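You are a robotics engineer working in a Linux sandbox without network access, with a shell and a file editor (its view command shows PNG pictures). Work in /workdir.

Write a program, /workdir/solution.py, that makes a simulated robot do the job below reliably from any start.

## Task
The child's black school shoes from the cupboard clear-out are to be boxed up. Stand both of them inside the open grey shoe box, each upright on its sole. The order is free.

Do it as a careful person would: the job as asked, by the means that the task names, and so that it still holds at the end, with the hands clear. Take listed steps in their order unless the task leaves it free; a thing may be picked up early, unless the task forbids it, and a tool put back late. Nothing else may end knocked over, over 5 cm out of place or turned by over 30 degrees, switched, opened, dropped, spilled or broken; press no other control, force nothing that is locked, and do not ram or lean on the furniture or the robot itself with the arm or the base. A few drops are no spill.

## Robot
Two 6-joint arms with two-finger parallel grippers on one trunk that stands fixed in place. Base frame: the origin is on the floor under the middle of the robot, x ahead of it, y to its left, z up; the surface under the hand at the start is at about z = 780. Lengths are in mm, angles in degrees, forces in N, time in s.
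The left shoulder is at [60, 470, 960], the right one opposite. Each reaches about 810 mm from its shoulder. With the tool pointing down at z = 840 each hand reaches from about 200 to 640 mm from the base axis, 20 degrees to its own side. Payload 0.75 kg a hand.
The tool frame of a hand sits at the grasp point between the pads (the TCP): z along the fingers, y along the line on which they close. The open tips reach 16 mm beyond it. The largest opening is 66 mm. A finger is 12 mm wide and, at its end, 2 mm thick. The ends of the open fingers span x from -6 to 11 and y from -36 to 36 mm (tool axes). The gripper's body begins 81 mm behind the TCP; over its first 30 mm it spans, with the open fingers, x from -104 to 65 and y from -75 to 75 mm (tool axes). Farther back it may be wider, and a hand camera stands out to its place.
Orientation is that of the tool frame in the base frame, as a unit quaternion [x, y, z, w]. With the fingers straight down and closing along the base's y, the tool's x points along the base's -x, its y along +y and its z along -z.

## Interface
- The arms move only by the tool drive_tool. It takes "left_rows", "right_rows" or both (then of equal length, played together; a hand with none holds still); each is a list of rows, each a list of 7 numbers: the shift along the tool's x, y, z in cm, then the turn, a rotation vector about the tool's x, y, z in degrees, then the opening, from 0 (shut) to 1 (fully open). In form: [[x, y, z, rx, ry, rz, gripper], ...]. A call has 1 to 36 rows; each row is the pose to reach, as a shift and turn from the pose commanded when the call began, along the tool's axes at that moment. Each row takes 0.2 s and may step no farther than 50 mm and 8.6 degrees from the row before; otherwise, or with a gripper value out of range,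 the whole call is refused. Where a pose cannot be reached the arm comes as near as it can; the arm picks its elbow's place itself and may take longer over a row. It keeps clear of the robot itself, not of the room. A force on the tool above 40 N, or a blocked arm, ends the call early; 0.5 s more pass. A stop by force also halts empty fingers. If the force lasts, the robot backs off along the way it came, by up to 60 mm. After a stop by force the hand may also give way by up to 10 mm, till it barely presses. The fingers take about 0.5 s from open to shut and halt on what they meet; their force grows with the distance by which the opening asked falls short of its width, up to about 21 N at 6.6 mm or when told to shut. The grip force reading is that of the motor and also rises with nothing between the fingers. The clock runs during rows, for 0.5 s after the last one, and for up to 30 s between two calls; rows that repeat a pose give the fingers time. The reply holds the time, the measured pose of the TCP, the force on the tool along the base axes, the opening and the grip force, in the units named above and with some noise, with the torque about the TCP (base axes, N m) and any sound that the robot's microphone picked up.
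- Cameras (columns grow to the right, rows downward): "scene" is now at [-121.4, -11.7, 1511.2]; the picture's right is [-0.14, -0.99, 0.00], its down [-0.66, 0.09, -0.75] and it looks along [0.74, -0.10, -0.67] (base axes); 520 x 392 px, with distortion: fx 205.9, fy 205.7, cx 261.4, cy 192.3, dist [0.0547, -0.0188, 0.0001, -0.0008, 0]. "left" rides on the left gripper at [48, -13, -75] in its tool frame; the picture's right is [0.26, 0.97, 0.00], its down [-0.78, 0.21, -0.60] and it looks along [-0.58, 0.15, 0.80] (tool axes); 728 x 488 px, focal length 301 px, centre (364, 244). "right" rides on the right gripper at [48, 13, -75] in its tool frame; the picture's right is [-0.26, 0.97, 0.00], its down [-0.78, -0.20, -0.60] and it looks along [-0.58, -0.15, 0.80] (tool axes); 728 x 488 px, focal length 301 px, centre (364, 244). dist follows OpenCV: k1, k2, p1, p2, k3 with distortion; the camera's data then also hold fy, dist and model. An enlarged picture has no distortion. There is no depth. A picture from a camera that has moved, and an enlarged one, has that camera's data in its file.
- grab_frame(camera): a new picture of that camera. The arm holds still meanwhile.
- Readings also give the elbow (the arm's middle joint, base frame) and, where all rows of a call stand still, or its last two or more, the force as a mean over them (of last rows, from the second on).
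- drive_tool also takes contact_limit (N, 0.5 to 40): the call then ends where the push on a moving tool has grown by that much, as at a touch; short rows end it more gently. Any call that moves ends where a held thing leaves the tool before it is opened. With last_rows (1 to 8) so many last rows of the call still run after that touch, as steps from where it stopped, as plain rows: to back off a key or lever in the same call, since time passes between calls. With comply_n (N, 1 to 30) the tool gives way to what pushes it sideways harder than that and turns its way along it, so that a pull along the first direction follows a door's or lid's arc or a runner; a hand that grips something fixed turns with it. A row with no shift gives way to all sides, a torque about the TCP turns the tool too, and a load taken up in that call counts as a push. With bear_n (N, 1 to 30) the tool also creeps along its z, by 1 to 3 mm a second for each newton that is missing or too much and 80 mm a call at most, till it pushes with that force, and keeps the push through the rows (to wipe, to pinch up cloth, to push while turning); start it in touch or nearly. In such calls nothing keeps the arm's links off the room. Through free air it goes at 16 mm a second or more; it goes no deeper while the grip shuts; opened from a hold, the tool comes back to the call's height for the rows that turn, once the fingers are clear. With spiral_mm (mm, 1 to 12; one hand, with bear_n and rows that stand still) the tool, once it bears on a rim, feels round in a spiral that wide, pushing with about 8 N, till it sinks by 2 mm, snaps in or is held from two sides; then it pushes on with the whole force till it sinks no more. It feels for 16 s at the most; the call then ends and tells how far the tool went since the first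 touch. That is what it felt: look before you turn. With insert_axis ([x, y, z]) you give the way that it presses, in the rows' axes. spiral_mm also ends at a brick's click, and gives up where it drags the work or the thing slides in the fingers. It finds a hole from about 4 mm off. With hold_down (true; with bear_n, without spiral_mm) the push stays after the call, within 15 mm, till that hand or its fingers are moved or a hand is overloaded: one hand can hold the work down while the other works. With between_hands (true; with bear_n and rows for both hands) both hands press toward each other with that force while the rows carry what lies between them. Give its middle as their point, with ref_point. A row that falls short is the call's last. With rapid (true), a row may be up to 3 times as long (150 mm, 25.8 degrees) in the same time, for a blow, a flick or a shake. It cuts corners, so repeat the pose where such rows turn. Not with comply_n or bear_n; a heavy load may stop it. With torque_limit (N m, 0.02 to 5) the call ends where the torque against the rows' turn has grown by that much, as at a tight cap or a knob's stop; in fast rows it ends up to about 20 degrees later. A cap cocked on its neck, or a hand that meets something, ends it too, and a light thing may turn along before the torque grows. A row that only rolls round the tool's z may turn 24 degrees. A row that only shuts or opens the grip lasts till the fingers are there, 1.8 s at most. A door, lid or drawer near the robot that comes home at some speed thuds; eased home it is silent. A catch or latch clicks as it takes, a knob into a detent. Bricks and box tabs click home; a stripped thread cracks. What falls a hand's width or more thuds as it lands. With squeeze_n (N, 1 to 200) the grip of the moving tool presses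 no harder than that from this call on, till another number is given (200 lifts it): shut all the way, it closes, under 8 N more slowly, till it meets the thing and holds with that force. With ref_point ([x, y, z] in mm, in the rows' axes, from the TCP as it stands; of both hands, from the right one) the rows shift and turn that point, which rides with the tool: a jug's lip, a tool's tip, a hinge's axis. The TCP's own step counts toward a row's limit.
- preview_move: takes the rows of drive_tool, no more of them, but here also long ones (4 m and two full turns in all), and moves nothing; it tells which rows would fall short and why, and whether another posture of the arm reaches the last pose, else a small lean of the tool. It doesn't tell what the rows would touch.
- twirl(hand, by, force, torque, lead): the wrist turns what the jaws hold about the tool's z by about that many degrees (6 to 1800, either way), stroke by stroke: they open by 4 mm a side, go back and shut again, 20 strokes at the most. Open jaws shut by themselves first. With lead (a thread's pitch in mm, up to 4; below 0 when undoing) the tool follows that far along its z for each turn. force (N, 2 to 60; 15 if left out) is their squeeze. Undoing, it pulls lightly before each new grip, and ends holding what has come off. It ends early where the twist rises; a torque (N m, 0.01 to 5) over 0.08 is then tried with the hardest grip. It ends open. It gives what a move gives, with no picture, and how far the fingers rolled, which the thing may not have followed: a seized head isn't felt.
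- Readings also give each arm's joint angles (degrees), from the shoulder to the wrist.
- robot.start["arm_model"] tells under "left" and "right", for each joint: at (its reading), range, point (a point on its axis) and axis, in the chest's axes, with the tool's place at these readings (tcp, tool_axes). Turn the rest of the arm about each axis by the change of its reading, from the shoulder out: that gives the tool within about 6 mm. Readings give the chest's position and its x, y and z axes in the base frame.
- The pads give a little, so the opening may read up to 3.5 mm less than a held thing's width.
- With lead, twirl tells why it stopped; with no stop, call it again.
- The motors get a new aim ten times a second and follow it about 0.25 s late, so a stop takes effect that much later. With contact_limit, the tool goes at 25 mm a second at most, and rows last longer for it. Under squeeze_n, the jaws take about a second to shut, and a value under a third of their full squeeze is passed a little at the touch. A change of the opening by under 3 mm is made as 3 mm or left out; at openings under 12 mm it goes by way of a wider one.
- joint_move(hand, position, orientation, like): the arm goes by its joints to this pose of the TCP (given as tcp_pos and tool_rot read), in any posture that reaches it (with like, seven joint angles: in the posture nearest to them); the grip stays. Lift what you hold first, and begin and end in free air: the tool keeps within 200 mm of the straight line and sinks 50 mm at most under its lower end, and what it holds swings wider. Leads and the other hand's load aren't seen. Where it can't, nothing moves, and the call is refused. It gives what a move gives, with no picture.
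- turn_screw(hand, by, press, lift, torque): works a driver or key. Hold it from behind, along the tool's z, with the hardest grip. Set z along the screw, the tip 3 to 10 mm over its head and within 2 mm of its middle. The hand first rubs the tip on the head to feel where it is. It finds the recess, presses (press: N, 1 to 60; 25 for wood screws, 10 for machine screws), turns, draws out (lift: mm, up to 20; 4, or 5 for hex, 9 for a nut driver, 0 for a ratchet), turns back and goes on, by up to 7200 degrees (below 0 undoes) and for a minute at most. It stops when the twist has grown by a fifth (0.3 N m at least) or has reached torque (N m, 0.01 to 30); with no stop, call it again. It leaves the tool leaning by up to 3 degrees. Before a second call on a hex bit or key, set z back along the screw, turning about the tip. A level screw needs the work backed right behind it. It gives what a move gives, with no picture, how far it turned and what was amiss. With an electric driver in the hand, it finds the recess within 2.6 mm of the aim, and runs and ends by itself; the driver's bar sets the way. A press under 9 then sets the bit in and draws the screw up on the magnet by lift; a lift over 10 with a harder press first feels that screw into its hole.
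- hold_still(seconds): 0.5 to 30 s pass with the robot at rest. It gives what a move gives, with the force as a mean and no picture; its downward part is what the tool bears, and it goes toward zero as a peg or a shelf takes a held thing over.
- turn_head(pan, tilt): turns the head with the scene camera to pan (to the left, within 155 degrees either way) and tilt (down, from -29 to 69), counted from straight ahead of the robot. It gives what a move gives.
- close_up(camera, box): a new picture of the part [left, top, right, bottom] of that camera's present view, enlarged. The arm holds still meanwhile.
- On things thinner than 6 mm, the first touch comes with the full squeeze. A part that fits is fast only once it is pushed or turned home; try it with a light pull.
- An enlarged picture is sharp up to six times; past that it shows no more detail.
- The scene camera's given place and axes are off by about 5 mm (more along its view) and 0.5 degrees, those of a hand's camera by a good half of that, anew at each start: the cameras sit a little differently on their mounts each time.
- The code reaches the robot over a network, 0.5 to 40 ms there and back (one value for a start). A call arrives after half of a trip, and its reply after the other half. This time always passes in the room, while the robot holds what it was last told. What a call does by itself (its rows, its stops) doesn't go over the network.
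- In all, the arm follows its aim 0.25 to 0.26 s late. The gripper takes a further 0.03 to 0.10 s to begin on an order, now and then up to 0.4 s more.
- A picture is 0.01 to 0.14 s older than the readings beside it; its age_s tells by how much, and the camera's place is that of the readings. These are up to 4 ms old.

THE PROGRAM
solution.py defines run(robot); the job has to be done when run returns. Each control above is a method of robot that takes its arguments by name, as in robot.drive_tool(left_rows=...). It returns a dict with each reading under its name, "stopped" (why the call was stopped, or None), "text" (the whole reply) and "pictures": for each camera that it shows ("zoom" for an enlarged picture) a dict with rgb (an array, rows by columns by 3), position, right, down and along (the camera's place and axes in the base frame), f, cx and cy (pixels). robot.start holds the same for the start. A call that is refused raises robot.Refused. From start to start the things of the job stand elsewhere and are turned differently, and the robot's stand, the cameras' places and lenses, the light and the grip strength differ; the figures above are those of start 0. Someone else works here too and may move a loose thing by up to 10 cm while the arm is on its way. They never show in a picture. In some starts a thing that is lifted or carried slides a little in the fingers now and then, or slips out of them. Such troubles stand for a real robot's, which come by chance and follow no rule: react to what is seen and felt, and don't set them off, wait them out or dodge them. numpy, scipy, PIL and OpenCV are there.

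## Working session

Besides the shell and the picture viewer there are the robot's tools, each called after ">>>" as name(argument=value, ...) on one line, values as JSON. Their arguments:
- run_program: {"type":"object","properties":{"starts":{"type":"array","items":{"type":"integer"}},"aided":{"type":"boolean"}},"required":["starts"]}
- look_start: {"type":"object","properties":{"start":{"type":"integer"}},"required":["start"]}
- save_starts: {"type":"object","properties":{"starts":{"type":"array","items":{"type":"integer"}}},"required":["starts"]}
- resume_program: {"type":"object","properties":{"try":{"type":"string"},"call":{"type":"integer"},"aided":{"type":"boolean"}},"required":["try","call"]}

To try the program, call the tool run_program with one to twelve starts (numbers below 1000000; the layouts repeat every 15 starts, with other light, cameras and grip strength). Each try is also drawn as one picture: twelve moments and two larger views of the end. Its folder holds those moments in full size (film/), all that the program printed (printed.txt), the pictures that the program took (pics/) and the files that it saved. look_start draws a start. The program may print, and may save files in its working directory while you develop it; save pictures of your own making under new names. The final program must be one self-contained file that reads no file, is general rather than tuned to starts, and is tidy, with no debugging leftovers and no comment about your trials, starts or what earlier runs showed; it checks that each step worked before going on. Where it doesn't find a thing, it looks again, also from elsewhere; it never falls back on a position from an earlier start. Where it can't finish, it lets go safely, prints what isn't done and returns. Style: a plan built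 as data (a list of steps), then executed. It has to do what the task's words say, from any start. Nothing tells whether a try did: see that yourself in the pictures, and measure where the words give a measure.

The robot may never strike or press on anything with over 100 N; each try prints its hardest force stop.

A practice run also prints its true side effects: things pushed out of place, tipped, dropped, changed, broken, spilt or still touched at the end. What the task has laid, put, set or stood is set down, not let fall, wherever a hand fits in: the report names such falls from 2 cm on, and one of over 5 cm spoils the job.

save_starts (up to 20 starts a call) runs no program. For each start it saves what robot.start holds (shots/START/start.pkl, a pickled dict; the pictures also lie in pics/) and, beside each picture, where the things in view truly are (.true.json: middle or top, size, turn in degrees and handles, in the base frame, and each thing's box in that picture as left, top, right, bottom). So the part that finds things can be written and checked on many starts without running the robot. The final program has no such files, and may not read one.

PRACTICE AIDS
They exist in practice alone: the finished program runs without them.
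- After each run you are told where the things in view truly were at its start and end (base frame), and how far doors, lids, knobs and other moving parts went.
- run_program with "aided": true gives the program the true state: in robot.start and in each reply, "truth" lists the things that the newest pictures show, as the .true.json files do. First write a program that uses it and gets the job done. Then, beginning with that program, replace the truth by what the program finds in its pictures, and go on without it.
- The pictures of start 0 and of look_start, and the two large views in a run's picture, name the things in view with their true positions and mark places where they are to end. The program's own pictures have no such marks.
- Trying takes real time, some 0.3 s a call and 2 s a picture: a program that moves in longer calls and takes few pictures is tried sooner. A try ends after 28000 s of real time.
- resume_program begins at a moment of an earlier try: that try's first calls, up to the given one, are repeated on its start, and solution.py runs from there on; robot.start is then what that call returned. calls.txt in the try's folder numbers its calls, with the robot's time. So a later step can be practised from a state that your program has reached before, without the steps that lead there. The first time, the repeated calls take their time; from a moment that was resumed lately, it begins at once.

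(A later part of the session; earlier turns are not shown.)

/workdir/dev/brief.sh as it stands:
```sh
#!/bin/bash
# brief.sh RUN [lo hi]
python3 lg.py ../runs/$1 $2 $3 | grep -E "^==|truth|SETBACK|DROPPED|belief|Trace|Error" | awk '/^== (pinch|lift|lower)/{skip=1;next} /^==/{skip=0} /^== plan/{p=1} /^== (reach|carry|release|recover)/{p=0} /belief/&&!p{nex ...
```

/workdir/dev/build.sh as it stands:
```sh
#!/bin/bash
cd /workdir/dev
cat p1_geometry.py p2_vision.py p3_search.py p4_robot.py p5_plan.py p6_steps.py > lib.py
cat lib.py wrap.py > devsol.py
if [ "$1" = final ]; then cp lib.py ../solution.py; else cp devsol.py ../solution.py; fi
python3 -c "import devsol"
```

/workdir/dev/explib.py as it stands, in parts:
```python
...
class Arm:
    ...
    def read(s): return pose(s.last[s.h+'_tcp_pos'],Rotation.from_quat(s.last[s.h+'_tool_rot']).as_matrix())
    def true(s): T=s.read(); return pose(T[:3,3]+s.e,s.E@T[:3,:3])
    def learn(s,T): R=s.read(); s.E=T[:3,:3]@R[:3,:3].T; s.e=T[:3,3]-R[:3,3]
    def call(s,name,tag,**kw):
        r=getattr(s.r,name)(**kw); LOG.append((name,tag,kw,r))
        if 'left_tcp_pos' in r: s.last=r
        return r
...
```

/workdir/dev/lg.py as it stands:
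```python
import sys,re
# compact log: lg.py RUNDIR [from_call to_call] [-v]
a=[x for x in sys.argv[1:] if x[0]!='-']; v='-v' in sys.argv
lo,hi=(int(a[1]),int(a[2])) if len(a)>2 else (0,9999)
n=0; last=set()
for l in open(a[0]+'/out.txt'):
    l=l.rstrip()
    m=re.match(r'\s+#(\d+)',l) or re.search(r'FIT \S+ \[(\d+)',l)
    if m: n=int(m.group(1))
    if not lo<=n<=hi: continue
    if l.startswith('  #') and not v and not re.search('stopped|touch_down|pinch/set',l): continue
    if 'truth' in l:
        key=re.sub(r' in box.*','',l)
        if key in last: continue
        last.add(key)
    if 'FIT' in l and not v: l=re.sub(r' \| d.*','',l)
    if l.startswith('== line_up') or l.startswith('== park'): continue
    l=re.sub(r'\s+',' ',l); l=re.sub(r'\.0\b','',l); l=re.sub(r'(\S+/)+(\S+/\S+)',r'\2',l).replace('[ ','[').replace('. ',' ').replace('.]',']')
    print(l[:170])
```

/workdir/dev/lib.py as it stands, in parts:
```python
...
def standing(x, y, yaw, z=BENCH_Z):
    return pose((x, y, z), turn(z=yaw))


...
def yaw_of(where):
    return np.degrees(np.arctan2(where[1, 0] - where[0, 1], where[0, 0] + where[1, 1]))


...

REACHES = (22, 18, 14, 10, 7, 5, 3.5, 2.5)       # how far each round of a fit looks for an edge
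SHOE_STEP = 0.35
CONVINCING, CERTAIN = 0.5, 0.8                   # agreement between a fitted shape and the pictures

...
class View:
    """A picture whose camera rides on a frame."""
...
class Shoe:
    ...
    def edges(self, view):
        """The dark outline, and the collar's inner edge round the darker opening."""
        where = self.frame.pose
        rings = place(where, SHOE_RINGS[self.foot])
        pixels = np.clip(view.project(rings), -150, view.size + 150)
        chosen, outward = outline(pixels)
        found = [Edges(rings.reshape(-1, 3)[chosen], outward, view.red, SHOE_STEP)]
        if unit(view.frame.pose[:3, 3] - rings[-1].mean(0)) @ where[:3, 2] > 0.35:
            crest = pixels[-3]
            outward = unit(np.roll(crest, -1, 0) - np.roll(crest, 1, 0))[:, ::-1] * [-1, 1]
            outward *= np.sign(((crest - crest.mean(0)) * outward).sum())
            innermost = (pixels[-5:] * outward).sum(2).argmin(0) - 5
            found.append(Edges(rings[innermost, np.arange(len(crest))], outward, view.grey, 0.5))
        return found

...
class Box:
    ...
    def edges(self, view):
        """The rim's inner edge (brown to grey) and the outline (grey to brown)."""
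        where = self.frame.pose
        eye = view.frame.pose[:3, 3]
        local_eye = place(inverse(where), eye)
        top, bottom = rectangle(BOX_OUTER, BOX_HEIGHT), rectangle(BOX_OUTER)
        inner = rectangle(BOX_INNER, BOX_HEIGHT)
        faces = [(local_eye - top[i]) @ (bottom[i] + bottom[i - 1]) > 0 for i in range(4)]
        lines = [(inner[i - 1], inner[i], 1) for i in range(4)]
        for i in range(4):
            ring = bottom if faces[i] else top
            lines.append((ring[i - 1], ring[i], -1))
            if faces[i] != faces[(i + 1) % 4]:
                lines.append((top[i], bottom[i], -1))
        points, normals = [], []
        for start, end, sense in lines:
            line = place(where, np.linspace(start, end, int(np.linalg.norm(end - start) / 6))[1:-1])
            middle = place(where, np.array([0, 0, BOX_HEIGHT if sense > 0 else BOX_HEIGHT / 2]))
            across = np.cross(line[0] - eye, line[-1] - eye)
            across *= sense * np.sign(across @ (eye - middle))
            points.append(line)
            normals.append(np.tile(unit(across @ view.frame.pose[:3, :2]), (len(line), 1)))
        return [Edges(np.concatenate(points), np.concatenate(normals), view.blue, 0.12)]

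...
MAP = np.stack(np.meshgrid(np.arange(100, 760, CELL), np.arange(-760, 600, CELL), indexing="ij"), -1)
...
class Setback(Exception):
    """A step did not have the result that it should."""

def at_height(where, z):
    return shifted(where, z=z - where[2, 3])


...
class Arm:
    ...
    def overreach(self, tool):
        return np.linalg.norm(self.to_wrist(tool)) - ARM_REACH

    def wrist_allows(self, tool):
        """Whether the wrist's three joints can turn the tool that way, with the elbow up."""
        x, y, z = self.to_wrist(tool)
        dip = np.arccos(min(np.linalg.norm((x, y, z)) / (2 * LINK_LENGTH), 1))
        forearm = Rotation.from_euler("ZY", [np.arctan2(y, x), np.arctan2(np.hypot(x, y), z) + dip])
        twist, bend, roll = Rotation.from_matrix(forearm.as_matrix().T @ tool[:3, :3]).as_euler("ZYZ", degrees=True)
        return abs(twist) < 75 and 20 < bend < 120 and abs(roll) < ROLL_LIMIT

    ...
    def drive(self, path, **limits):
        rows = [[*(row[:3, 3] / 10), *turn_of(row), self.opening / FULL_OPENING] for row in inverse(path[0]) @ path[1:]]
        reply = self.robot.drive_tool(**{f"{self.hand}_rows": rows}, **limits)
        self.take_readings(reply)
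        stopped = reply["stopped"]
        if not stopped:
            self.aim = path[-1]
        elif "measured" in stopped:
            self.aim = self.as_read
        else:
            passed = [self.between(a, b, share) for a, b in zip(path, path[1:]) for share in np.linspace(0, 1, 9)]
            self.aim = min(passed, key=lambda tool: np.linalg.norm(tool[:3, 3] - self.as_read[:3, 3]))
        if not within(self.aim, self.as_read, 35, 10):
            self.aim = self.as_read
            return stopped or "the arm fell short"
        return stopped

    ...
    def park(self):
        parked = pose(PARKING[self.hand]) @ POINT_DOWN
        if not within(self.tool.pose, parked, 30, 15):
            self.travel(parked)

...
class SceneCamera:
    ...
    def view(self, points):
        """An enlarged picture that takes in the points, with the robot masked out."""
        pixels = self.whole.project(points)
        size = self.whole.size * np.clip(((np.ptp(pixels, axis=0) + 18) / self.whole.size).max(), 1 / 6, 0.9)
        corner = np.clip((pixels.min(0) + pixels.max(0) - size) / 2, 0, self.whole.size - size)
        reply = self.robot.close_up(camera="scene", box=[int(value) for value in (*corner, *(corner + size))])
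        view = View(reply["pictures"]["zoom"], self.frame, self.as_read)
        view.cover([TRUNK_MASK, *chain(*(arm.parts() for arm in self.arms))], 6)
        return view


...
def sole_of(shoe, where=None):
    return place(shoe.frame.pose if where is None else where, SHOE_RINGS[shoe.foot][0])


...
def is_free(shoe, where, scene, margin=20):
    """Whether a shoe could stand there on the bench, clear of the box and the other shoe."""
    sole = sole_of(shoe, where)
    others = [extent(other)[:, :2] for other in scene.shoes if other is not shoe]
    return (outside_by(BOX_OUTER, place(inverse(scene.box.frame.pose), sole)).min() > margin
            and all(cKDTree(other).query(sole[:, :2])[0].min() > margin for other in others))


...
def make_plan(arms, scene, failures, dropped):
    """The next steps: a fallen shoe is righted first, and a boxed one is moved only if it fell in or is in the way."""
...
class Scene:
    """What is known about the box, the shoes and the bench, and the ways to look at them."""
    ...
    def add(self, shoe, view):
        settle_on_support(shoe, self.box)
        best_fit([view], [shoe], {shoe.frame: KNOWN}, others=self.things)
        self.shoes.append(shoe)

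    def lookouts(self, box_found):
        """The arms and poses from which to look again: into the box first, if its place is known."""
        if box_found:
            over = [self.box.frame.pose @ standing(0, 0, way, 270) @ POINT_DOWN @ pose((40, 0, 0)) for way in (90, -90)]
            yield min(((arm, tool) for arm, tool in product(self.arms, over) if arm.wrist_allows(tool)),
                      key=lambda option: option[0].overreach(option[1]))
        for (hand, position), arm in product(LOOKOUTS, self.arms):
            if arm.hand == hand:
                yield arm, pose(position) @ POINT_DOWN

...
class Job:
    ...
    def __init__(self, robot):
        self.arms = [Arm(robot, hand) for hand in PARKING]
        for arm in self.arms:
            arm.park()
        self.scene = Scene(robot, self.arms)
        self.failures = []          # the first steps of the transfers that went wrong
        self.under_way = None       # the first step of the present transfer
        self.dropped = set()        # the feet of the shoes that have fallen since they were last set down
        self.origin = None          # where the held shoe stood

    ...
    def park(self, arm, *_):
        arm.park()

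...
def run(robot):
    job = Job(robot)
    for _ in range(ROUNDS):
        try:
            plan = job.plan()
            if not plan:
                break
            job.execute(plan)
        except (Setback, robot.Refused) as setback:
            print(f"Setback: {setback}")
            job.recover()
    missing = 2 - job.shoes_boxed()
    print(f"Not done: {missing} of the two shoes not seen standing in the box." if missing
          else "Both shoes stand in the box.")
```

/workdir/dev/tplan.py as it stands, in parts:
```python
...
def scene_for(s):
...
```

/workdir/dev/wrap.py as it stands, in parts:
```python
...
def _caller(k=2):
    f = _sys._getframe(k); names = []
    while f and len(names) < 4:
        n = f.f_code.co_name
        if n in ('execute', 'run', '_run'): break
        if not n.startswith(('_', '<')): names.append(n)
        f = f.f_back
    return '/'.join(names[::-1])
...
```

View /workdir/dev/a.png

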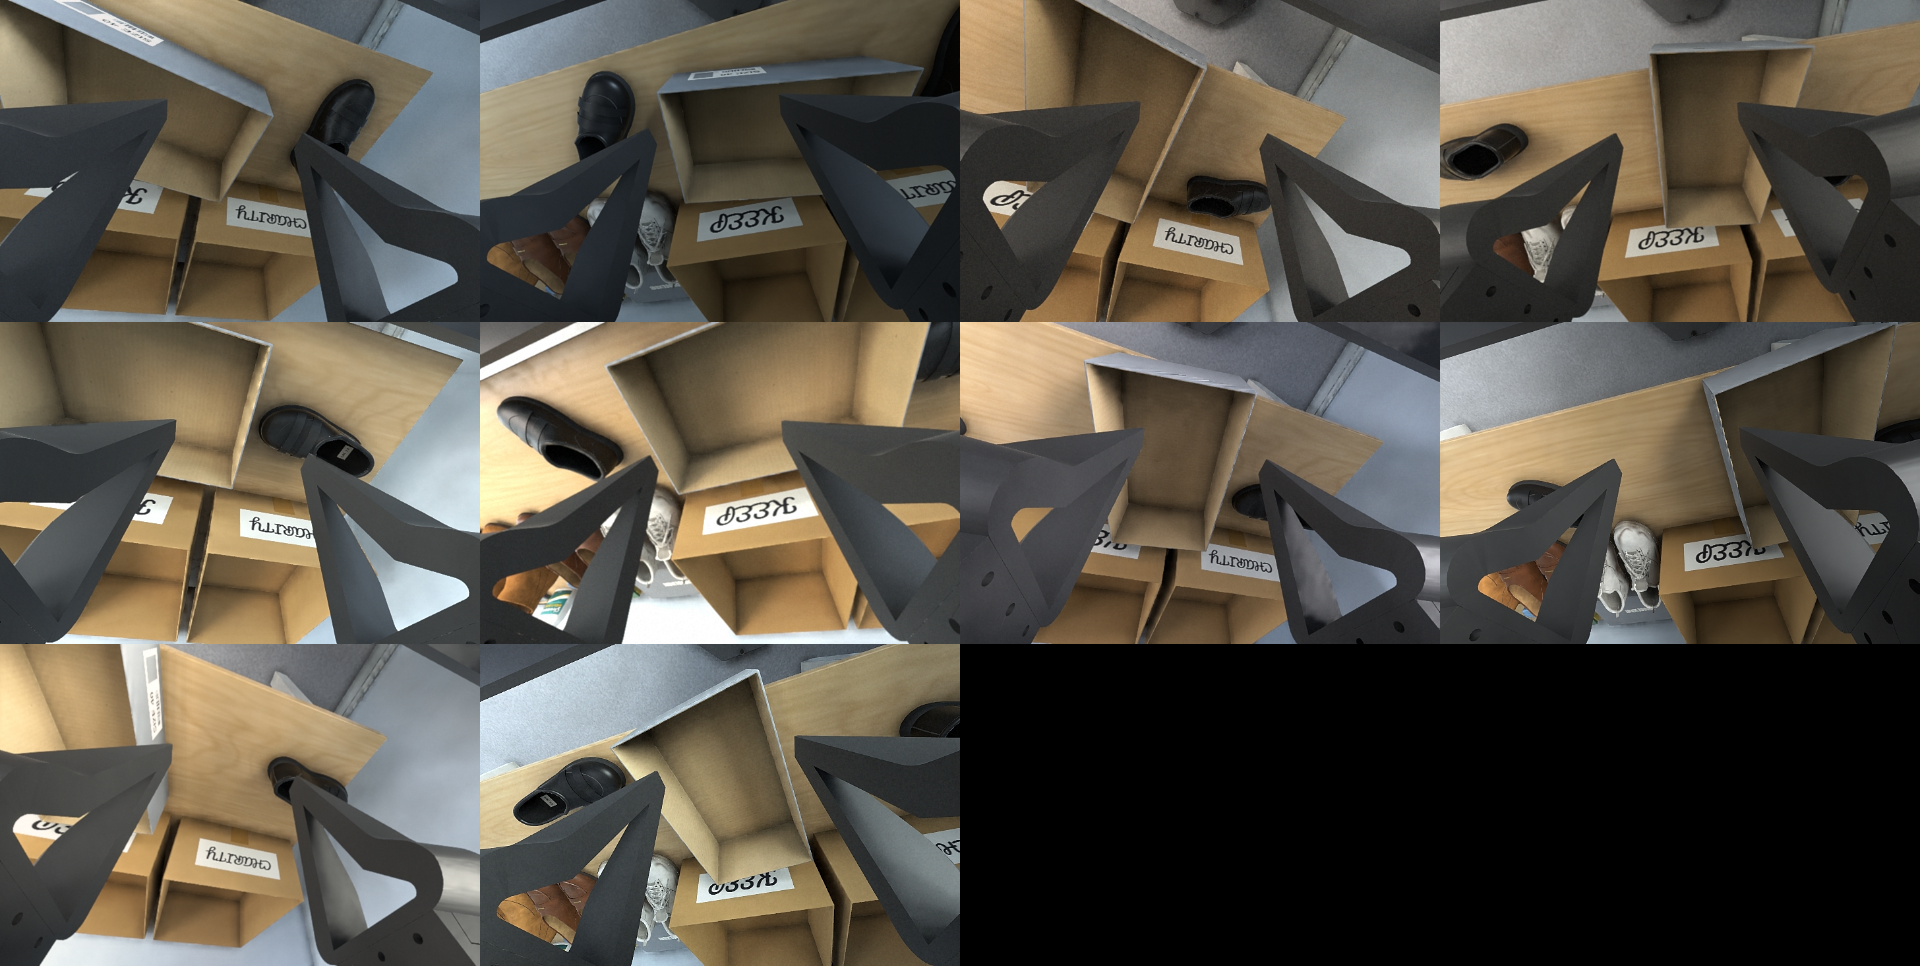

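```bash
cd /workdir/dev; python3 - <<'E'
s=open('p6_steps.py').read()
s=s.replace('''            yield min(((arm, tool) for arm, tool in product(self.arms, over) if arm.wrist_allows(tool)),
                      key=lambda option: option[0].overreach(option[1]))
''','''            options = [(arm, tool) for arm, tool in product(self.arms, over) if arm.wrist_allows(tool)]
            yield from sorted(options, key=lambda option: option[0].overreach(option[1]))[:1]
''')
s=s.replace('''        for arm in self.arms:
            arm.park()
        self.scene = Scene(robot, self.arms)
''','''        for arm in self.arms:
            with suppress(Setback):
                arm.park()
        self.scene = Scene(robot, self.arms)
''')
s=s.replace("except (Setback, robot.Refused) as setback:","except Setback as setback:")
open('p6_steps.py','w').write(s)
s=open('p4_robot.py').read()
s=s.replace('''def at_height(where, z):''','''def order(robot, control, **arguments):
    """Calls one of the robot's controls; a refusal is a setback like any other."""
    try:
        return getattr(robot, control)(**arguments)
    except robot.Refused as refusal:
        raise Setback(f"{control} was refused: {refusal}") from refusal


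def at_height(where, z):''')
s=s.replace('''reply = self.robot.drive_tool(**{f"{self.hand}_rows": rows}, **limits)''','''reply = order(self.robot, "drive_tool", **{f"{self.hand}_rows": rows}, **limits)''')
s=s.replace('''        reply = self.robot.close_up(camera="scene", box=[int(value) for value in (*corner, *(corner + size))])
        view = View(reply["pictures"]["zoom"], self.frame, self.as_read)
''','''        box = [int(value) for value in (*corner, *(corner + size))]
        picture = order(self.robot, "close_up", camera="scene", box=box)["pictures"]["zoom"]
        view = View(picture, self.frame, self.as_read)
''')
s=s.replace("def order(","def call(").replace("order(self.robot","call(self.robot")
open('p4_robot.py','w').write(s)
s=open('p2_vision.py').read()
s=s.replace("SHOE_STEP = 0.35\n","SHOE_STEP, COLLAR_STEP, BOX_STEP = 0.35, 0.5, 0.12     # contrast of a distinct edge, as a logarithm\n")
s=s.replace("outward, view.grey, 0.5))","outward, view.grey, COLLAR_STEP))").replace("view.blue, 0.12)]","view.blue, BOX_STEP)]")
s=s.replace("REACHES = (22, 18, 14, 10, 7, 5, 3.5, 2.5)       #","REACHES = (22, 18, 14, 10, 7, 5, 3.5, 2.5)             #").replace("CONVINCING, CERTAIN = 0.5, 0.8                   #","CONVINCING, CERTAIN = 0.5, 0.8                         #")
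open('p2_vision.py','w').write(s)
s=open('wrap.py').read()
s=s.replace("if not n.startswith(('_', '<'))","if n != 'call' and not n.startswith(('_', '<'))")
open('wrap.py','w').write(s)
E
./build.sh; awk 'length>120{print FILENAME": "FNR}' lib.py; python3 -m pyflakes lib.py 2>&1 | head; cat tplan.py; python3 - <<'E'
import ast,re
src=open('/workdir/dev/lib.py').read()
names=set()
for n in ast.walk(ast.parse(src)):
    if isinstance(n,(ast.FunctionDef,ast.ClassDef)): names.add(n.name)
    if isinstance(n,ast.Name) and isinstance(n.ctx,ast.Store) and n.id.isupper(): names.add(n.id)
    if isinstance(n,ast.Attribute) and isinstance(n.ctx,ast.Store): names.add(n.attr)
    if isinstance(n,ast.alias): names.add(n.asname or n.name)
print([n for n in names if len(re.findall(r'\b'+re.escape(n)+r'\b',src))<2])
E
```

```text
python3.13: No module named pyflakes
from off import *
import time
class R: pass
def scene_for(s):
    st=pickle.load(open(f'/workdir/shots/{s}/start.pkl','rb')); r=R(); r.start=st
    T=json.load(open(f'/workdir/shots/{s}/pics/000_scene.true.json')); T=T if isinstance(T,list) else T['things']
    sc=R(); b=[t for t in T if t['name']=='shoe box'][0]; c=b.get('centre') or b.get('top')
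    sc.box=Box(Frame(standing(*c[:2],b['yaw'])))
    sc.shoes=[Shoe(Frame(standing(*t['centre'][:2],t['yaw'])),1 if t['centre'][1]>c[1] else -1) for t in T if t['name']=='school shoe']
    sc.bench=outside_by(np.array([200,520]),MAP-(c[0]+30,c[1]-60))<0
    sc.back=extent(sc.box,*sc.shoes)[:,0].max()
    sc.front=extent(sc.box,*sc.shoes)[:,0].min()
    return sc,[Arm(r,h) for h in PARKING]
if __name__=='__main__':
  for s in range(15):
        sc,arms=scene_for(s)
        t=time.time(); plan=make_plan(arms,sc,[],set()); out=[]
        for st in plan:
            if st.action=='reach': grip=st.target; lean=tilt_of(stooped(st.shoe.frame.pose@grip,sc.back)@POINT_DOWN)
            if st.action=='carry':
                tool=st.target.pose@grip; c=place(tool,hand_parts(18)).reshape(-1,3); fw=-outside_by(BOX_INNER,place(inverse(sc.box.frame.pose),c))
                rim=np.minimum(10-fw,RIM_Z+12-c[:,2]).max() if st.target.parent else -99
                out.append(f"{st.arm.hand[0]}{st.shoe.foot:+d} lean {lean:.0f} over {st.arm.overreach(tool):.0f} rim {rim:.0f} bey {beyond(sc.back,tool):.0f}")
        print(s,round(sc.back),' | '.join(out),'%.1fs'%(time.time()-t))
['run']
```

```bash
cd /workdir/dev; cat > mc.py <<'E'
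from tplan import *
import sys
rng=np.random.default_rng(int(sys.argv[1]))
bad=0;n=0
for s in range(15):
    T=json.load(open(f'/workdir/shots/{s}/pics/000_scene.true.json')); T=T if isinstance(T,list) else T['things']
    tr=[t for t in T if t['name']=='trainer']
    cart=tr[0]['centre'][0]-75 if tr else None
    res=[]
    for k in range(int(sys.argv[2])):
        sc,arms=scene_for(s); edge=cart-345; sc.front=max(edge+8,208)
        sc.bench=(MAP[...,0]>sc.front)&(MAP[...,0]<cart)&(MAP[...,1]<380)
        sh=sc.shoes[k%2]
        for _ in range(100):
            a=rng.uniform(0,2*np.pi); d=rng.uniform(50,100); o=sh.frame.own
            w=standing(o[0,3]+d*np.cos(a),o[1,3]+d*np.sin(a),yaw_of(o)+rng.uniform(-20,20))
            so=sole_of(sh,w)
            if is_free(sh,w,sc,3) and so[:,0].max()<cart-3 and so[:,0].min()>edge-10 and so[:,1].max()<420: break
        else: continue
        sh.frame.own=w; sc.back=max(sc.back,so[:,0].max())
        plan=make_plan(arms,sc,[],set()); feet={p.shoe.foot for p in plan if p.shoe}
        n+=1
        if len(feet)<2: bad+=1; res.append((sh.foot,np.round(w[:2,3]).tolist(),round(yaw_of(w))))
    print(s,cart,res,flush=True)
print(bad,n)
E
(timeout 560 python3 mc.py 1 16 > mc1.txt &) ; timeout 560 python3 mc.py 2 16; sleep 5; cat mc1.txt
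```

```text
0 570.0 []
1 620.0 []
2 570.0 []
3 620.0 []
4 520.0 []
5 520.0 []
0 570.0 []
1 620.0 []
2 570.0 []
3 620.0 []Traceback (most recent call last):
  File "/workdir/dev/mc.py", line 11, in <module>
    sc,arms=scene_for(s); edge=cart-345; sc.front=max(edge+8,208)
                               ~~~~^~~~
TypeError: unsupported operand type(s) for -: 'NoneType' and 'int'
```

```bash
cd /workdir/dev; pkill -f mc.py; sed -i 's/    cart=tr.*/    cart=[570,620,570,620,520,520,570,620,620,570,520,570,570,570,570][s]/' mc.py; (timeout 570 python3 mc.py 1 20 > mc1.txt 2>&1 &) ; timeout 570 python3 mc.py 2 20; sleep 5; cat mc1.txt
```

```text
0 570 []
1 620 []
2 570 []
3 620 []
4 520 []
5 520 []
6 570 []
0 570 []
1 620 []
2 570 []
3 620 []
4 520 []
5 520 []
6 570 []
```

```bash
cd /workdir/dev; pkill -f mc.py; sed -i 's/^for s in range(15):/for s in range(7,15):/' mc.py; OMP_NUM_THREADS=1 nohup python3 mc.py 3 24 > mc3.txt 2>&1 &
sleep 1; cd /workdir/dev; ./build.sh
```

```text
(no output)
```

>>> run_program(starts=[59,60,61,62,63,64,65,66,67,68,69,70], aided=true)

```text
start 59: the program ran to its end; ended at 246 s after 228 calls; force stops 0; side effects: none; picture: runs/028_start59/film.png
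truly, at the start (base frame, mm): school shoe middle [386.0, 205.0, 815.0], turned -124.0 degrees; shoe box top [374.0, -62.0, 784.0], turned -16.0 degrees; school shoe middle [355.0, -424.0, 815.0], turned 64.0 degrees; shoe box middle [374.0, -62.0, 838.0], turned -16.0 degrees; trainer middle [645.0, -396.0, 836.0], turned 179.0 degrees; trainer middle [645.0, -509.0, 836.0], turned -178.0 degrees; keep box middle [790.0, -165.0, 865.0], turned -90.0 degrees
truly, at the end (base frame, mm): school shoe middle [351.0, -22.0, 819.0], turned -20.0 degrees; shoe box top [380.0, -71.0, 784.0], turned -19.0 degrees; school shoe middle [411.0, -117.0, 819.0], turned -7.0 degrees
Setback: the shoe slipped out of the fingers
Setback: the shoe is not where it should be
Setback: the shoe slipped out of the fingers
Setback: the shoe does not stand as it should
Both shoes stand in the box.

start 60: the program ran to its end; ended at 160 s after 150 calls; force stops 0; side effects: none; picture: runs/028_start60/film.png
truly, at the start (base frame, mm): school shoe middle [385.0, 275.0, 815.0], turned 169.0 degrees; shoe box top [410.0, -41.0, 784.0], turned -99.0 degrees; school shoe middle [350.0, -331.0, 815.0], turned 150.0 degrees; shoe box middle [410.0, -41.0, 838.0], turned -99.0 degrees; trainer middle [645.0, -346.0, 836.0], turned 179.0 degrees
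truly, at the end (base frame, mm): school shoe middle [369.0, -68.0, 819.0], turned -90.0 degrees; shoe box top [410.0, -39.0, 784.0], turned -99.0 degrees; school shoe middle [453.0, -13.0, 819.0], turned 88.0 degrees
Setback: the shoe is not where it should be
Setback: the shoe slipped out of the fingers
Both shoes stand in the box.

start 61: the program ran to its end; ended at 170 s after 138 calls; force stops 0; side effects: none; picture: runs/028_start61/film.png
truly, at the start (base frame, mm): school shoe middle [422.0, 288.0, 815.0], turned -54.0 degrees; shoe box top [431.0, -8.0, 784.0], turned -3.0 degrees; school shoe middle [435.0, -348.0, 815.0], turned 90.0 degrees; shoe box middle [431.0, -8.0, 838.0], turned -3.0 degrees; trainer middle [695.0, -346.0, 836.0], turned 179.0 degrees; trainer middle [695.0, -459.0, 836.0], turned -178.0 degrees
truly, at the end (base frame, mm): school shoe middle [461.0, 18.0, 819.0], turned -15.0 degrees; shoe box top [425.0, -13.0, 784.0], turned -3.0 degrees; school shoe middle [394.0, -44.0, 819.0], turned 168.0 degrees
Setback: the shoe slipped out of the fingers
Both shoes stand in the box.

start 62: the program ran to its end; ended at 199 s after 170 calls; force stops 0; side effects: none; picture: runs/028_start62/film.png
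truly, at the start (base frame, mm): school shoe middle [396.0, 269.0, 815.0], turned -115.0 degrees; shoe box top [388.0, -149.0, 784.0], turned -173.0 degrees; school shoe middle [341.0, -446.0, 815.0], turned -160.0 degrees; shoe box middle [388.0, -149.0, 838.0], turned -173.0 degrees; trainer middle [645.0, -396.0, 836.0], turned 179.0 degrees; trainer middle [645.0, -509.0, 836.0], turned -178.0 degrees; keep box middle [790.0, -165.0, 865.0], turned -90.0 degrees
truly, at the end (base frame, mm): school shoe middle [416.0, -104.0, 819.0], turned 0.0 degrees; shoe box top [388.0, -149.0, 784.0], turned -173.0 degrees; school shoe middle [357.0, -188.0, 819.0], turned 179.0 degrees
Setback: the shoe is not where it should be
Both shoes stand in the box.

start 63: the program ran to its end; ended at 134 s after 107 calls; force stops 0; side effects: none; picture: runs/028_start63/film.png
truly, at the start (base frame, mm): school shoe middle [534.0, 212.0, 815.0], turned 95.0 degrees; shoe box top [420.0, -52.0, 784.0], turned -7.0 degrees; school shoe middle [383.0, -509.0, 815.0], turned -75.0 degrees; shoe box middle [420.0, -52.0, 838.0], turned -7.0 degrees
truly, at the end (base frame, mm): school shoe middle [374.0, -71.0, 819.0], turned -26.0 degrees; school shoe middle [465.0, -10.0, 819.0], turned -13.0 degrees
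Both shoes stand in the box.

start 64: the program ran to its end; ended at 112 s after 109 calls; force stops 0; side effects: none; picture: runs/028_start64/film.png
truly, at the start (base frame, mm): school shoe middle [360.0, 220.0, 815.0], turned -98.0 degrees; shoe box top [335.0, -68.0, 784.0], turned 89.0 degrees; school shoe middle [314.0, -428.0, 815.0], turned -137.0 degrees; shoe box middle [335.0, -68.0, 838.0], turned 89.0 degrees; trainer middle [595.0, -346.0, 836.0], turned 179.0 degrees; trainer middle [595.0, -459.0, 836.0], turned -178.0 degrees; smooth leather loafer middle [600.0, -591.0, 823.0], turned 179.0 degrees; keep box middle [740.0, -115.0, 865.0], turned -90.0 degrees; smooth leather loafer middle [600.0, -714.0, 823.0], turned -178.0 degrees; box lid middle [870.0, -450.0, 798.0], turned -90.0 degrees; charity box middle [740.0, 220.0, 865.0], turned -90.0 degrees
truly, at the end (base frame, mm): school shoe middle [312.0, -31.0, 819.0], turned -107.0 degrees; school shoe middle [380.0, -108.0, 819.0], turned -98.0 degrees
Both shoes stand in the box.

start 65: the program ran to its end; ended at 300 s after 173 calls; force stops 0; side effects: school shoe r on the floor; school shoe r was dropped, not set down; picture: runs/028_start65/film.png
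truly, at the start (base frame, mm): school shoe middle [381.0, 292.0, 815.0], turned -46.0 degrees; shoe box top [325.0, -51.0, 784.0], turned -75.0 degrees; school shoe middle [288.0, -400.0, 815.0], turned -70.0 degrees; shoe box middle [325.0, -51.0, 838.0], turned -75.0 degrees; trainer middle [595.0, -346.0, 836.0], turned 179.0 degrees; trainer middle [595.0, -459.0, 836.0], turned -178.0 degrees; charity box middle [740.0, 220.0, 865.0], turned -90.0 degrees; smooth leather loafer middle [600.0, -591.0, 823.0], turned 179.0 degrees; keep box middle [740.0, -115.0, 865.0], turned -90.0 degrees
truly, at the end (base frame, mm): school shoe middle [237.0, 464.0, 35.0], turned 17.0 degrees; shoe box top [325.0, -60.0, 784.0], turned -75.0 degrees; school shoe middle [373.0, -86.0, 819.0], turned -82.0 degrees
Setback: the shoe is not where it should be
Setback: the shoe slipped out of the fingers
Setback: the shoe slipped out of the fingers
Setback: the shoe slipped out of the fingers
Not done: 1 of the two shoes not seen standing in the box.

start 66: the program ran to its end; ended at 136 s after 124 calls; force stops 0; side effects: none; picture: runs/028_start66/film.png
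truly, at the start (base frame, mm): school shoe middle [413.0, 329.0, 815.0], turned 178.0 degrees; shoe box top [382.0, 80.0, 784.0], turned 102.0 degrees; school shoe middle [387.0, -311.0, 815.0], turned 122.0 degrees; shoe box middle [382.0, 80.0, 838.0], turned 102.0 degrees; charity box middle [790.0, 270.0, 865.0], turned -90.0 degrees
truly, at the end (base frame, mm): school shoe middle [408.0, 132.0, 819.0], turned 108.0 degrees; shoe box top [378.0, 81.0, 784.0], turned 100.0 degrees; school shoe middle [368.0, 33.0, 819.0], turned 118.0 degrees
Setback: the shoe is not where it should be
Both shoes stand in the box.

start 67: the program ran to its end; ended at 179 s after 154 calls; force stops 0; side effects: none; picture: runs/028_start67/film.png
truly, at the start (base frame, mm): school shoe middle [431.0, 262.0, 815.0], turned 76.0 degrees; shoe box top [426.0, -139.0, 784.0], turned -172.0 degrees; school shoe middle [353.0, -431.0, 815.0], turned 97.0 degrees; shoe box middle [426.0, -139.0, 838.0], turned -172.0 degrees; trainer middle [695.0, -396.0, 836.0], turned 179.0 degrees
truly, at the end (base frame, mm): school shoe middle [456.0, -93.0, 819.0], turned 1.0 degrees; shoe box top [428.0, -139.0, 784.0], turned -172.0 degrees; school shoe middle [392.0, -179.0, 819.0], turned 179.0 degrees
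Both shoes stand in the box.

start 68: the program ran to its end; ended at 158 s after 134 calls; force stops 0; side effects: none; picture: runs/028_start68/film.png
truly, at the start (base frame, mm): school shoe middle [488.0, 313.0, 815.0], turned -81.0 degrees; shoe box top [436.0, 52.0, 784.0], turned -172.0 degrees; school shoe middle [464.0, -417.0, 815.0], turned -111.0 degrees; shoe box middle [436.0, 52.0, 838.0], turned -172.0 degrees
truly, at the end (base frame, mm): school shoe middle [466.0, 105.0, 819.0], turned 6.0 degrees; shoe box top [439.0, 52.0, 784.0], turned -172.0 degrees; school shoe middle [403.0, 3.0, 819.0], turned 7.0 degrees
Setback: the shoe slipped out of the fingers
Both shoes stand in the box.

start 69: the program ran to its end; ended at 118 s after 104 calls; force stops 0; side effects: none; picture: runs/028_start69/film.png
truly, at the start (base frame, mm): school shoe middle [345.0, 307.0, 815.0], turned -21.0 degrees; shoe box top [407.0, 14.0, 784.0], turned -105.0 degrees; school shoe middle [360.0, -391.0, 815.0], turned 151.0 degrees; shoe box middle [407.0, 14.0, 838.0], turned -105.0 degrees; trainer middle [645.0, -296.0, 836.0], turned 179.0 degrees
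truly, at the end (base frame, mm): school shoe middle [360.0, -11.0, 819.0], turned -96.0 degrees; shoe box top [407.0, 14.0, 784.0], turned -105.0 degrees; school shoe middle [454.0, 39.0, 819.0], turned 82.0 degrees
Both shoes stand in the box.

start 70: the program ran to its end; ended at 126 s after 109 calls; force stops 0; side effects: none; picture: runs/028_start70/film.png
truly, at the start (base frame, mm): school shoe middle [438.0, 248.0, 815.0], turned 34.0 degrees; shoe box top [371.0, -117.0, 784.0], turned -89.0 degrees; school shoe middle [401.0, -415.0, 815.0], turned 122.0 degrees; trainer middle [645.0, -396.0, 836.0], turned 179.0 degrees; shoe box middle [371.0, -117.0, 838.0], turned -89.0 degrees; trainer middle [645.0, -509.0, 836.0], turned -178.0 degrees; smooth leather loafer middle [650.0, -641.0, 823.0], turned 179.0 degrees; keep box middle [790.0, -165.0, 865.0], turned -90.0 degrees
truly, at the end (base frame, mm): school shoe middle [341.0, -78.0, 819.0], turned -107.0 degrees; school shoe middle [415.0, -152.0, 819.0], turned -97.0 degrees
Both shoes stand in the box.
```

```bash
cd /workdir/dev; ./brief.sh 028_start65; cat mc3.txt; python3 lg.py ../runs/028_start65 | grep -E "^== (pinch|lift|reach|recover)|^ #|truth|SETBACK|FIT (pinch|lift)" | cut -c1-170 | head -120
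```

```text
== plan
 belief 1 [376.3 298 780 ] yaw -45.3 tilt 0 in box [-315.2 143.1 -0 ] yaw 29.1 tilt 0
 belief -1 [290.7 -395.7 780 ] yaw -70.4 tilt 0 in box [330.1 -125.8 0 ] yaw 4 tilt 0
 truth [381, 292, 815] -46 0 [780, 850]
 truth [288, -400, 815] -70 0 [780, 850]
== reach right -1 [-45 -23.5 43 ] yaw -178 tilt 0
!!!! SETBACK the shoe is not where it should be
 truth [348, -414, 815] -67 0 [780, 850] in box [356.6 -71.7] 8 box [325, -51], -75)
== recover
== plan
 belief 1 [376.3 298 780 ] yaw -45.2 tilt 0 in box [-315.2 142.9 -0 ] yaw 29.2 tilt 0
 belief -1 [350.9 -408.9 780 ] yaw -67.1 tilt 0 in box [358.9 -71.6 0 ] yaw 7.3 tilt 0
== reach right -1 [-45 -23.5 43 ] yaw 2 tilt 0
== carry right -1 [39.5 40.8 4 ] yaw -7.7 tilt 0
 truth [369, -71, 1013] -80 36 [921, 1105] in box [30.7 37.3] -5 box [325, -51], -75)
== release right -1 [39.5 40.8 4 ] yaw -7.7 tilt 0
 truth [373, -86, 819] -82 0 [784, 854] in box [37.5 39.6] -7 box [325, -60], -75)
== reach left 1 [-45 23.5 43 ] yaw 178 tilt 0
!!!! SETBACK the shoe slipped out of the fingers
== recover
== plan
 belief -1 [371.9 -77.2 784 ] yaw -81.9 tilt 0 in box [38.1 40.3 4 ] yaw -7.3 tilt 0
 belief 1 [354.4 340.7 780 ] yaw -61.1 tilt 0 in box [-369.5 134 -0 ] yaw 13.5 tilt 0
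== reach left 1 [-45 -26.5 43 ] yaw 177 tilt 0
!!!! SETBACK the shoe slipped out of the fingers
== recover
== plan
 belief -1 [371.7 -76.9 784 ] yaw -82 tilt 0 in box [38.1 40.2 4 ] yaw -7.3 tilt 0
 belief 1 [345.7 360.5 780 ] yaw -58.6 tilt 0 in box [-390.6 130.7 -0 ] yaw 16 tilt 0
== reach left 1 [-45 23.5 43 ] yaw -2 tilt 0
!!!! SETBACK the shoe slipped out of the fingers
== recover
== plan
 belief -1 [371.8 -76.9 784 ] yaw -81.9 tilt 0 in box [38.1 40.3 4 ] yaw -7.3 tilt 0
 truth [381, 292, 815] -46 0 [780, 850] in box [0 0] 0 []
 truth [288, -400, 815] -70 0 [780, 850] in box [0 0] 0 []
== reach right -1 [-45 -23.5 43 ] yaw -178 tilt 0
!!!! SETBACK the shoe is not where it should be
 truth [348, -414, 815] -67 0 [780, 850] in box [356.6 -71.7] 8 ([325, -51], -75)
== recover
== reach right -1 [-45 -23.5 43 ] yaw 2 tilt 0
== pinch right -1 [-45 -23.5 43 ] yaw 2 tilt 0
 #40 t=40.7 set_fingers/drive right 3 [309.6 -382 825.9] F [1.8, 1.5, 9.1] w 3.5 32.7
 FIT pinch [41] Shoe -1 0.95 [0.95] [352.4 -408.8 780.4] yaw -64.7 tilt 0.8
 truth [352, -410, 815] -63 1 [780, 851] in box [353.8 -66.8] 12 ([325, -51], -75)
== lift right -1
 FIT lift/sight_load [43, 44] Shoe -1 0.78 [0.87, 0.73] [369.4 -381.1 956.6] yaw -66 tilt 27.3
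 truth [369, -402, 987] -64 28 [906, 1069] in box [350.4 -48.3] 11 ([325, -51], -75)
 truth [369, -71, 1013] -80 36 [921, 1105] in box [30.7 37.3] -5 ([325, -51], -75)
 truth [373, -107, 988] -83 34 [899, 1078] in box [66.5 31.9] -8 ([325, -51], -75)
 truth [372, -109, 972] -82 35 [880, 1063] in box [68.2 30.4] -7 ([325, -51], -75)
 truth [374, -109, 908] -83 34 [817, 998] in box [68.7 32.3] -8 ([325, -51], -75)
 #69 t=71 move/drive right 9 [334.5 -34.9 848.1] F [-1.1, -1.6, -3.5] w 4 33.2 8 stopped in row 6 (right hand): the force on the tool changed by as much as
 #70 t=72.6 move/drive right 5 [335 -35 841.9] F [-10.1, -15.5, 3.7] w 4 32.5 35
 #71 t=73.3 move/drive right 1 [335.2 -36 841.9] F [0, 2.5, -2.5] w 4 32.9
 truth [370, -86, 822] -83 6 [782, 863] in box [36.8 36.7] -8 ([325, -60], -75)
 truth [373, -86, 819] -82 0 [784, 854] in box [37.5 39.6] -7 ([325, -60], -75)
== reach left 1 [-45 23.5 43 ] yaw 178 tilt 0
== pinch left 1 [-45 23.5 43 ] yaw 178 tilt 0
 #89 t=96.4 set_fingers/drive left 3 [365.6 337 823 ] F [4.3, 0, 6.1] w 3.8 33.4
 FIT pinch [90] Shoe 1 0.85 [0.85] [372.6 291.5 780 ] yaw -46.9 tilt 0.8
 truth [374, 289, 815] -50 0 [780, 850] in box [-324.4 137.7] 25 ([325, -60], -75)
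== lift left 1
 #91 t=99.1 move/drive left 10 [344.9 336.1 963.5] F [0.9, -2.3, 1.9] w 0 25.7 stopped in row 8 (left hand): the held thing left the tool; the commanded p
!!!! SETBACK the shoe slipped out of the fingers
 truth [359, 332, 815] -61 0 [780, 850] in box [0 0] 0 []
== recover
== reach left 1 [-45 -26.5 43 ] yaw 177 tilt 0
== pinch left 1 [-45 -26.5 43 ] yaw 177 tilt 0
 #115 t=122.5 set_fingers/drive left 3 [313 353.8 822.5] F [-0.8, 0.5, 10.6] w 3.2 33.3
 FIT pinch [116] Shoe 1 0.76 [0.76] [357.1 340.7 779.2] yaw -60.6 tilt 0
 truth [361, 334, 815] -60 0 [780, 850] in box [-371.3 136.7] 15 ([325, -60], -75)
== lift left 1
 #117 t=124.9 move/drive left 10 [318.6 353.5 927.4] F [0.8, 0.6, 2.2] w 0 25.6 stopped in row 6 (left hand): the held thing left the tool; the commanded p
!!!! SETBACK the shoe slipped out of the fingers
 truth [350, 352, 815] -59 0 [780, 850] in box [0 0] 0 []
== recover
== reach left 1 [-45 23.5 43 ] yaw -2 tilt 0
== pinch left 1 [-45 23.5 43 ] yaw -2 tilt 0
 #140 t=145.7 set_fingers/drive left 3 [348.5 403.6 822.8] F [0.9, 2.1, 8.4] w 3.5 33.4
 FIT pinch [141] Shoe 1 0.85 [0.85] [345.4 362.8 780.7] yaw -59.1 tilt 0.8
 truth [347, 352, 815] -62 0 [780, 850] in box [0 0] 0 []
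== lift left 1
 #142 t=148.5 move/drive left 10 [340.8 403 970.7] F [1.9, 0, 1.5] w 0 25.7 stopped in row 8 (left hand): the held thing left the tool; the commanded p heard: thud
!!!! SETBACK the shoe slipped out of the fingers
 truth [237, 464, 35] 17 0 [0, 70] in box [0 0] 0 []
== recover
```

View /workdir/runs/028_start65/film.png

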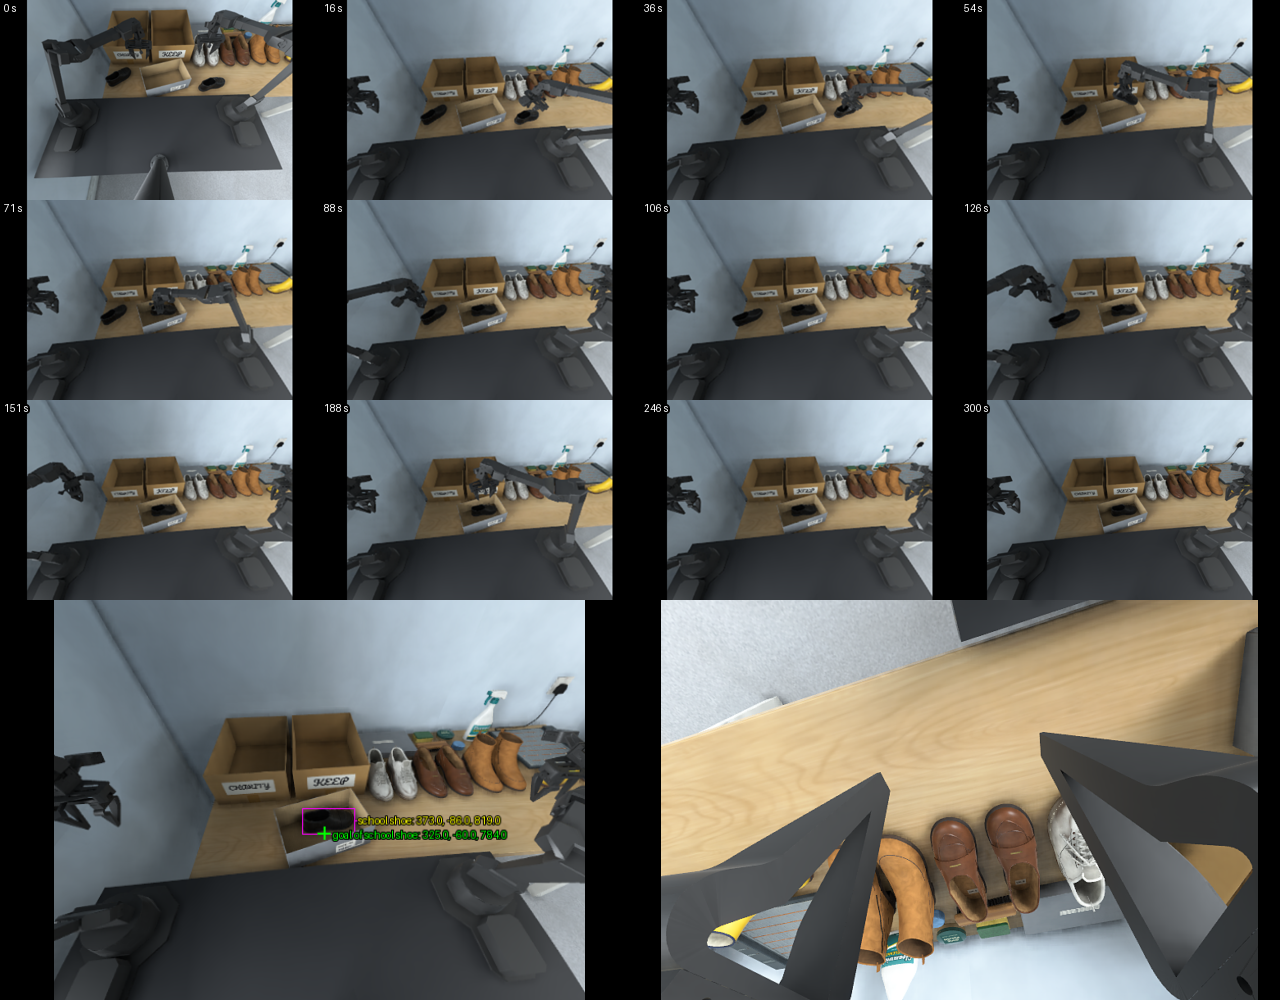

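```bash
cd /workdir/dev; cat slips.py; python3 slips.py | tail -60; cat droops.py; cat mc3.txt
```

```text
import re,glob,numpy as np
for f in sorted(glob.glob('../runs/*/out.txt')):
    L=open(f).read().split('\n')
    for i,l in enumerate(L):
        if 'left the tool' in l and 'lift' in l:
            # belief before
            b=[x for x in L[:i] if 'belief' in x][-1]
            g=[x for x in L[:i] if x.startswith('== pinch')][-1]
            foot=b.split()[1]
            nxt=[x for x in L[i:] if x.startswith('== plan')]
            if not nxt: continue
            j=i+[k for k,x in enumerate(L[i:]) if x.startswith('== plan')][0]
            a=[x for x in L[j:j+60] if 'belief '+foot+' ' in x]
            num=lambda s:[float(v) for v in re.findall(r'-?\d+\.?\d*',s)]
            if not a: print(f,'lost'); continue
            B,A=num(b)[1:6],num(a[0])[1:6]
            c,s=np.cos(np.radians(B[3])),np.sin(np.radians(B[3]))
            d=np.array(A[:2])-B[:2]
            z=num(l.split('[')[1].split(']')[0])[2]
            print(f.split('/')[2],foot,'z',z,'grip',g[9:60],'along %.0f across %.0f dyaw %.0f tilt %.0f'%(d@[c,s],d@[-s,c],(A[3]-B[3]+180)%360-180,A[4]))
009_start14 -1 z 1000.5 grip right -1 [-45.  -23.5  50. ] yaw 2.0 tilt 0.0 along -80 across -5 dyaw -2 tilt 0
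009_start3 -1 z 1017.7 grip right -1 [-45.  -23.5  50. ] yaw -178.0 tilt 0.0 along -92 across -35 dyaw 7 tilt 0
009_start9 1 z 994.6 grip left 1 [-45.  -26.5  50. ] yaw 177.0 tilt 0.0 along -78 across -15 dyaw 3 tilt 0
009_start9 -1 z 1030.1 grip right -1 [-45.   26.5  50. ] yaw -177.0 tilt 0.0 along -93 across 18 dyaw 4 tilt 0
011_start2 -1 z 915.9 grip right -1 [-25.  -23.5  38. ] yaw -178.0 tilt 0.0 along -0 across -11 dyaw -1 tilt 0
011_start3 -1 z 995.9 grip right -1 [-25.  -23.5  38. ] yaw 2.0 tilt 0.0 along -70 across -42 dyaw 1 tilt 0
014_start25 1 z 928.1 grip left 1 [-45.  -26.5  43. ] yaw 177.0 tilt 0.0 along -16 across 13 dyaw 4 tilt 0
014_start25 1 z 930.9 grip left 1 [-45.  -26.5  43. ] yaw 177.0 tilt 0.0 along -19 across 7 dyaw 3 tilt 0
014_start27 1 z 984.6 grip left 1 [-45.  -26.5  43. ] yaw 177.0 tilt 0.0 along -53 across -12 dyaw -4 tilt 0
016_start50 -1 z 1033.5 grip right -1 [-45.  -23.5  43. ] yaw 2.0 tilt 0.0 along -138 across -19 dyaw -127 tilt 174
016_start51 -1 z 932.1 grip right -1 [-45.   26.5  43. ] yaw -177.0 tilt 0.0 along -17 across 3 dyaw 1 tilt 0
018_start50 1 z 983.3 grip right 1 [-45.   23.5  43. ] yaw 178.0 tilt 0.0 along -30 across 27 dyaw -15 tilt 0
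018_start50 1 z 970.3 grip left 1 [-45.  -26.5  43. ] yaw 177.0 tilt 0.0 along -27 across -11 dyaw -2 tilt 0
018_start50 -1 z 998.1 grip right -1 [-45.   26.5  43. ] yaw -177.0 tilt 0.0 along -72 across 30 dyaw -6 tilt 0
023_start37 1 z 917.1 grip right 1 [-45.  -26.5  43. ] yaw -3.0 tilt 0.0 along -7 across -5 dyaw 2 tilt 0
023_start37 -1 z 901.9 grip right -1 [-45.   26.5  43. ] yaw -177.0 tilt 0.0 along 1 across 8 dyaw 0 tilt 0
023_start37 -1 z 965.9 grip right -1 [-45.   26.5  43. ] yaw 3.0 tilt 0.0 along -36 across -10 dyaw -4 tilt 0
023_start38 -1 z 901.7 grip right -1 [-45.   26.5  43. ] yaw -177.0 tilt 0.0 along -10 across -11 dyaw -0 tilt 0
024_start9 1 z 907.6 grip left 1 [-45.  -26.5  43. ] yaw -3.0 tilt 0.0 along -14 across 3 dyaw 4 tilt 0
025_start39 1 z 903.9 grip left 1 [-45.  -26.5  43. ] yaw -3.0 tilt 0.0 along -13 across 4 dyaw 4 tilt 0
025_start47 1 z 921.9 grip left 1 [-45.   23.5  43. ] yaw -2.0 tilt 0.0 along -18 across -16 dyaw -7 tilt 0
025_start47 1 z 937.8 grip right 1 [-45.  -26.5  43. ] yaw -3.0 tilt 0.0 along -26 across -10 dyaw 1 tilt 0
025_start47 -1 z 916.7 grip right -1 [-45.   26.5  43. ] yaw -177.0 tilt 0.0 along -13 across -5 dyaw -1 tilt 0
025_start57 1 z 963.3 grip left 1 [-45.  -26.5  43. ] yaw 177.0 tilt 0.0 along -46 across 0 dyaw 3 tilt 0
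027_start7 1 z 921.7 grip left 1 [-45.   23.5  43. ] yaw 178.0 tilt 0.0 along -13 across 8 dyaw -1 tilt 0
028_start59 1 z 906.5 grip left 1 [-45.   23.5  43. ] yaw 178.0 tilt 0.0 along -6 across -6 dyaw -5 tilt 0
028_start59 -1 z 954.4 grip right -1 [-45.   26.5  43. ] yaw -177.0 tilt 0.0 along -36 across -4 dyaw 1 tilt 0
028_start60 1 z 922.0 grip left 1 [-45.   23.5  43. ] yaw -2.0 tilt 0.0 along -6 across -3 dyaw -4 tilt 0
028_start61 1 z 909.6 grip left 1 [-45.  -26.5  43. ] yaw -3.0 tilt 0.0 along -15 across 2 dyaw 2 tilt 0
028_start65 1 z 963.5 grip left 1 [-45.   23.5  43. ] yaw 178.0 tilt 0.0 along -48 across 20 dyaw -14 tilt 0
028_start65 1 z 927.4 grip left 1 [-45.  -26.5  43. ] yaw 177.0 tilt 0.0 along -23 across -0 dyaw 2 tilt 0
../runs/028_start65/out.txt lost
028_start68 -1 z 902.2 grip right -1 [-45.   26.5  43. ] yaw -177.0 tilt 0.0 along -11 across -11 dyaw -2 tilt 0
import re,glob,sys
for f in sorted(glob.glob('../runs/01[2-9]*/out.txt')+glob.glob('../runs/0[2-9]*/out.txt')):
    if len(sys.argv)>1 and f.split('/')[2]<sys.argv[1]: continue
    L=open(f).read().split('\n'); seqs=[]; cur=None
    for l in L:
        if l.startswith('== lift'): cur=[]; seqs.append(cur)
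        elif l.startswith(('== release','== plan')): cur=None
        elif cur is not None:
            if 'FIT' in l and 'sight_load [' in l: cur.append(round(float(re.search(r'tilt ([\d.]+)',l).group(1))))
            if 'left the tool' in l: cur.append('OUT')
    if any(x=='OUT' or x>11 for s in seqs for x in s): print(f.split('/')[2],seqs)
```

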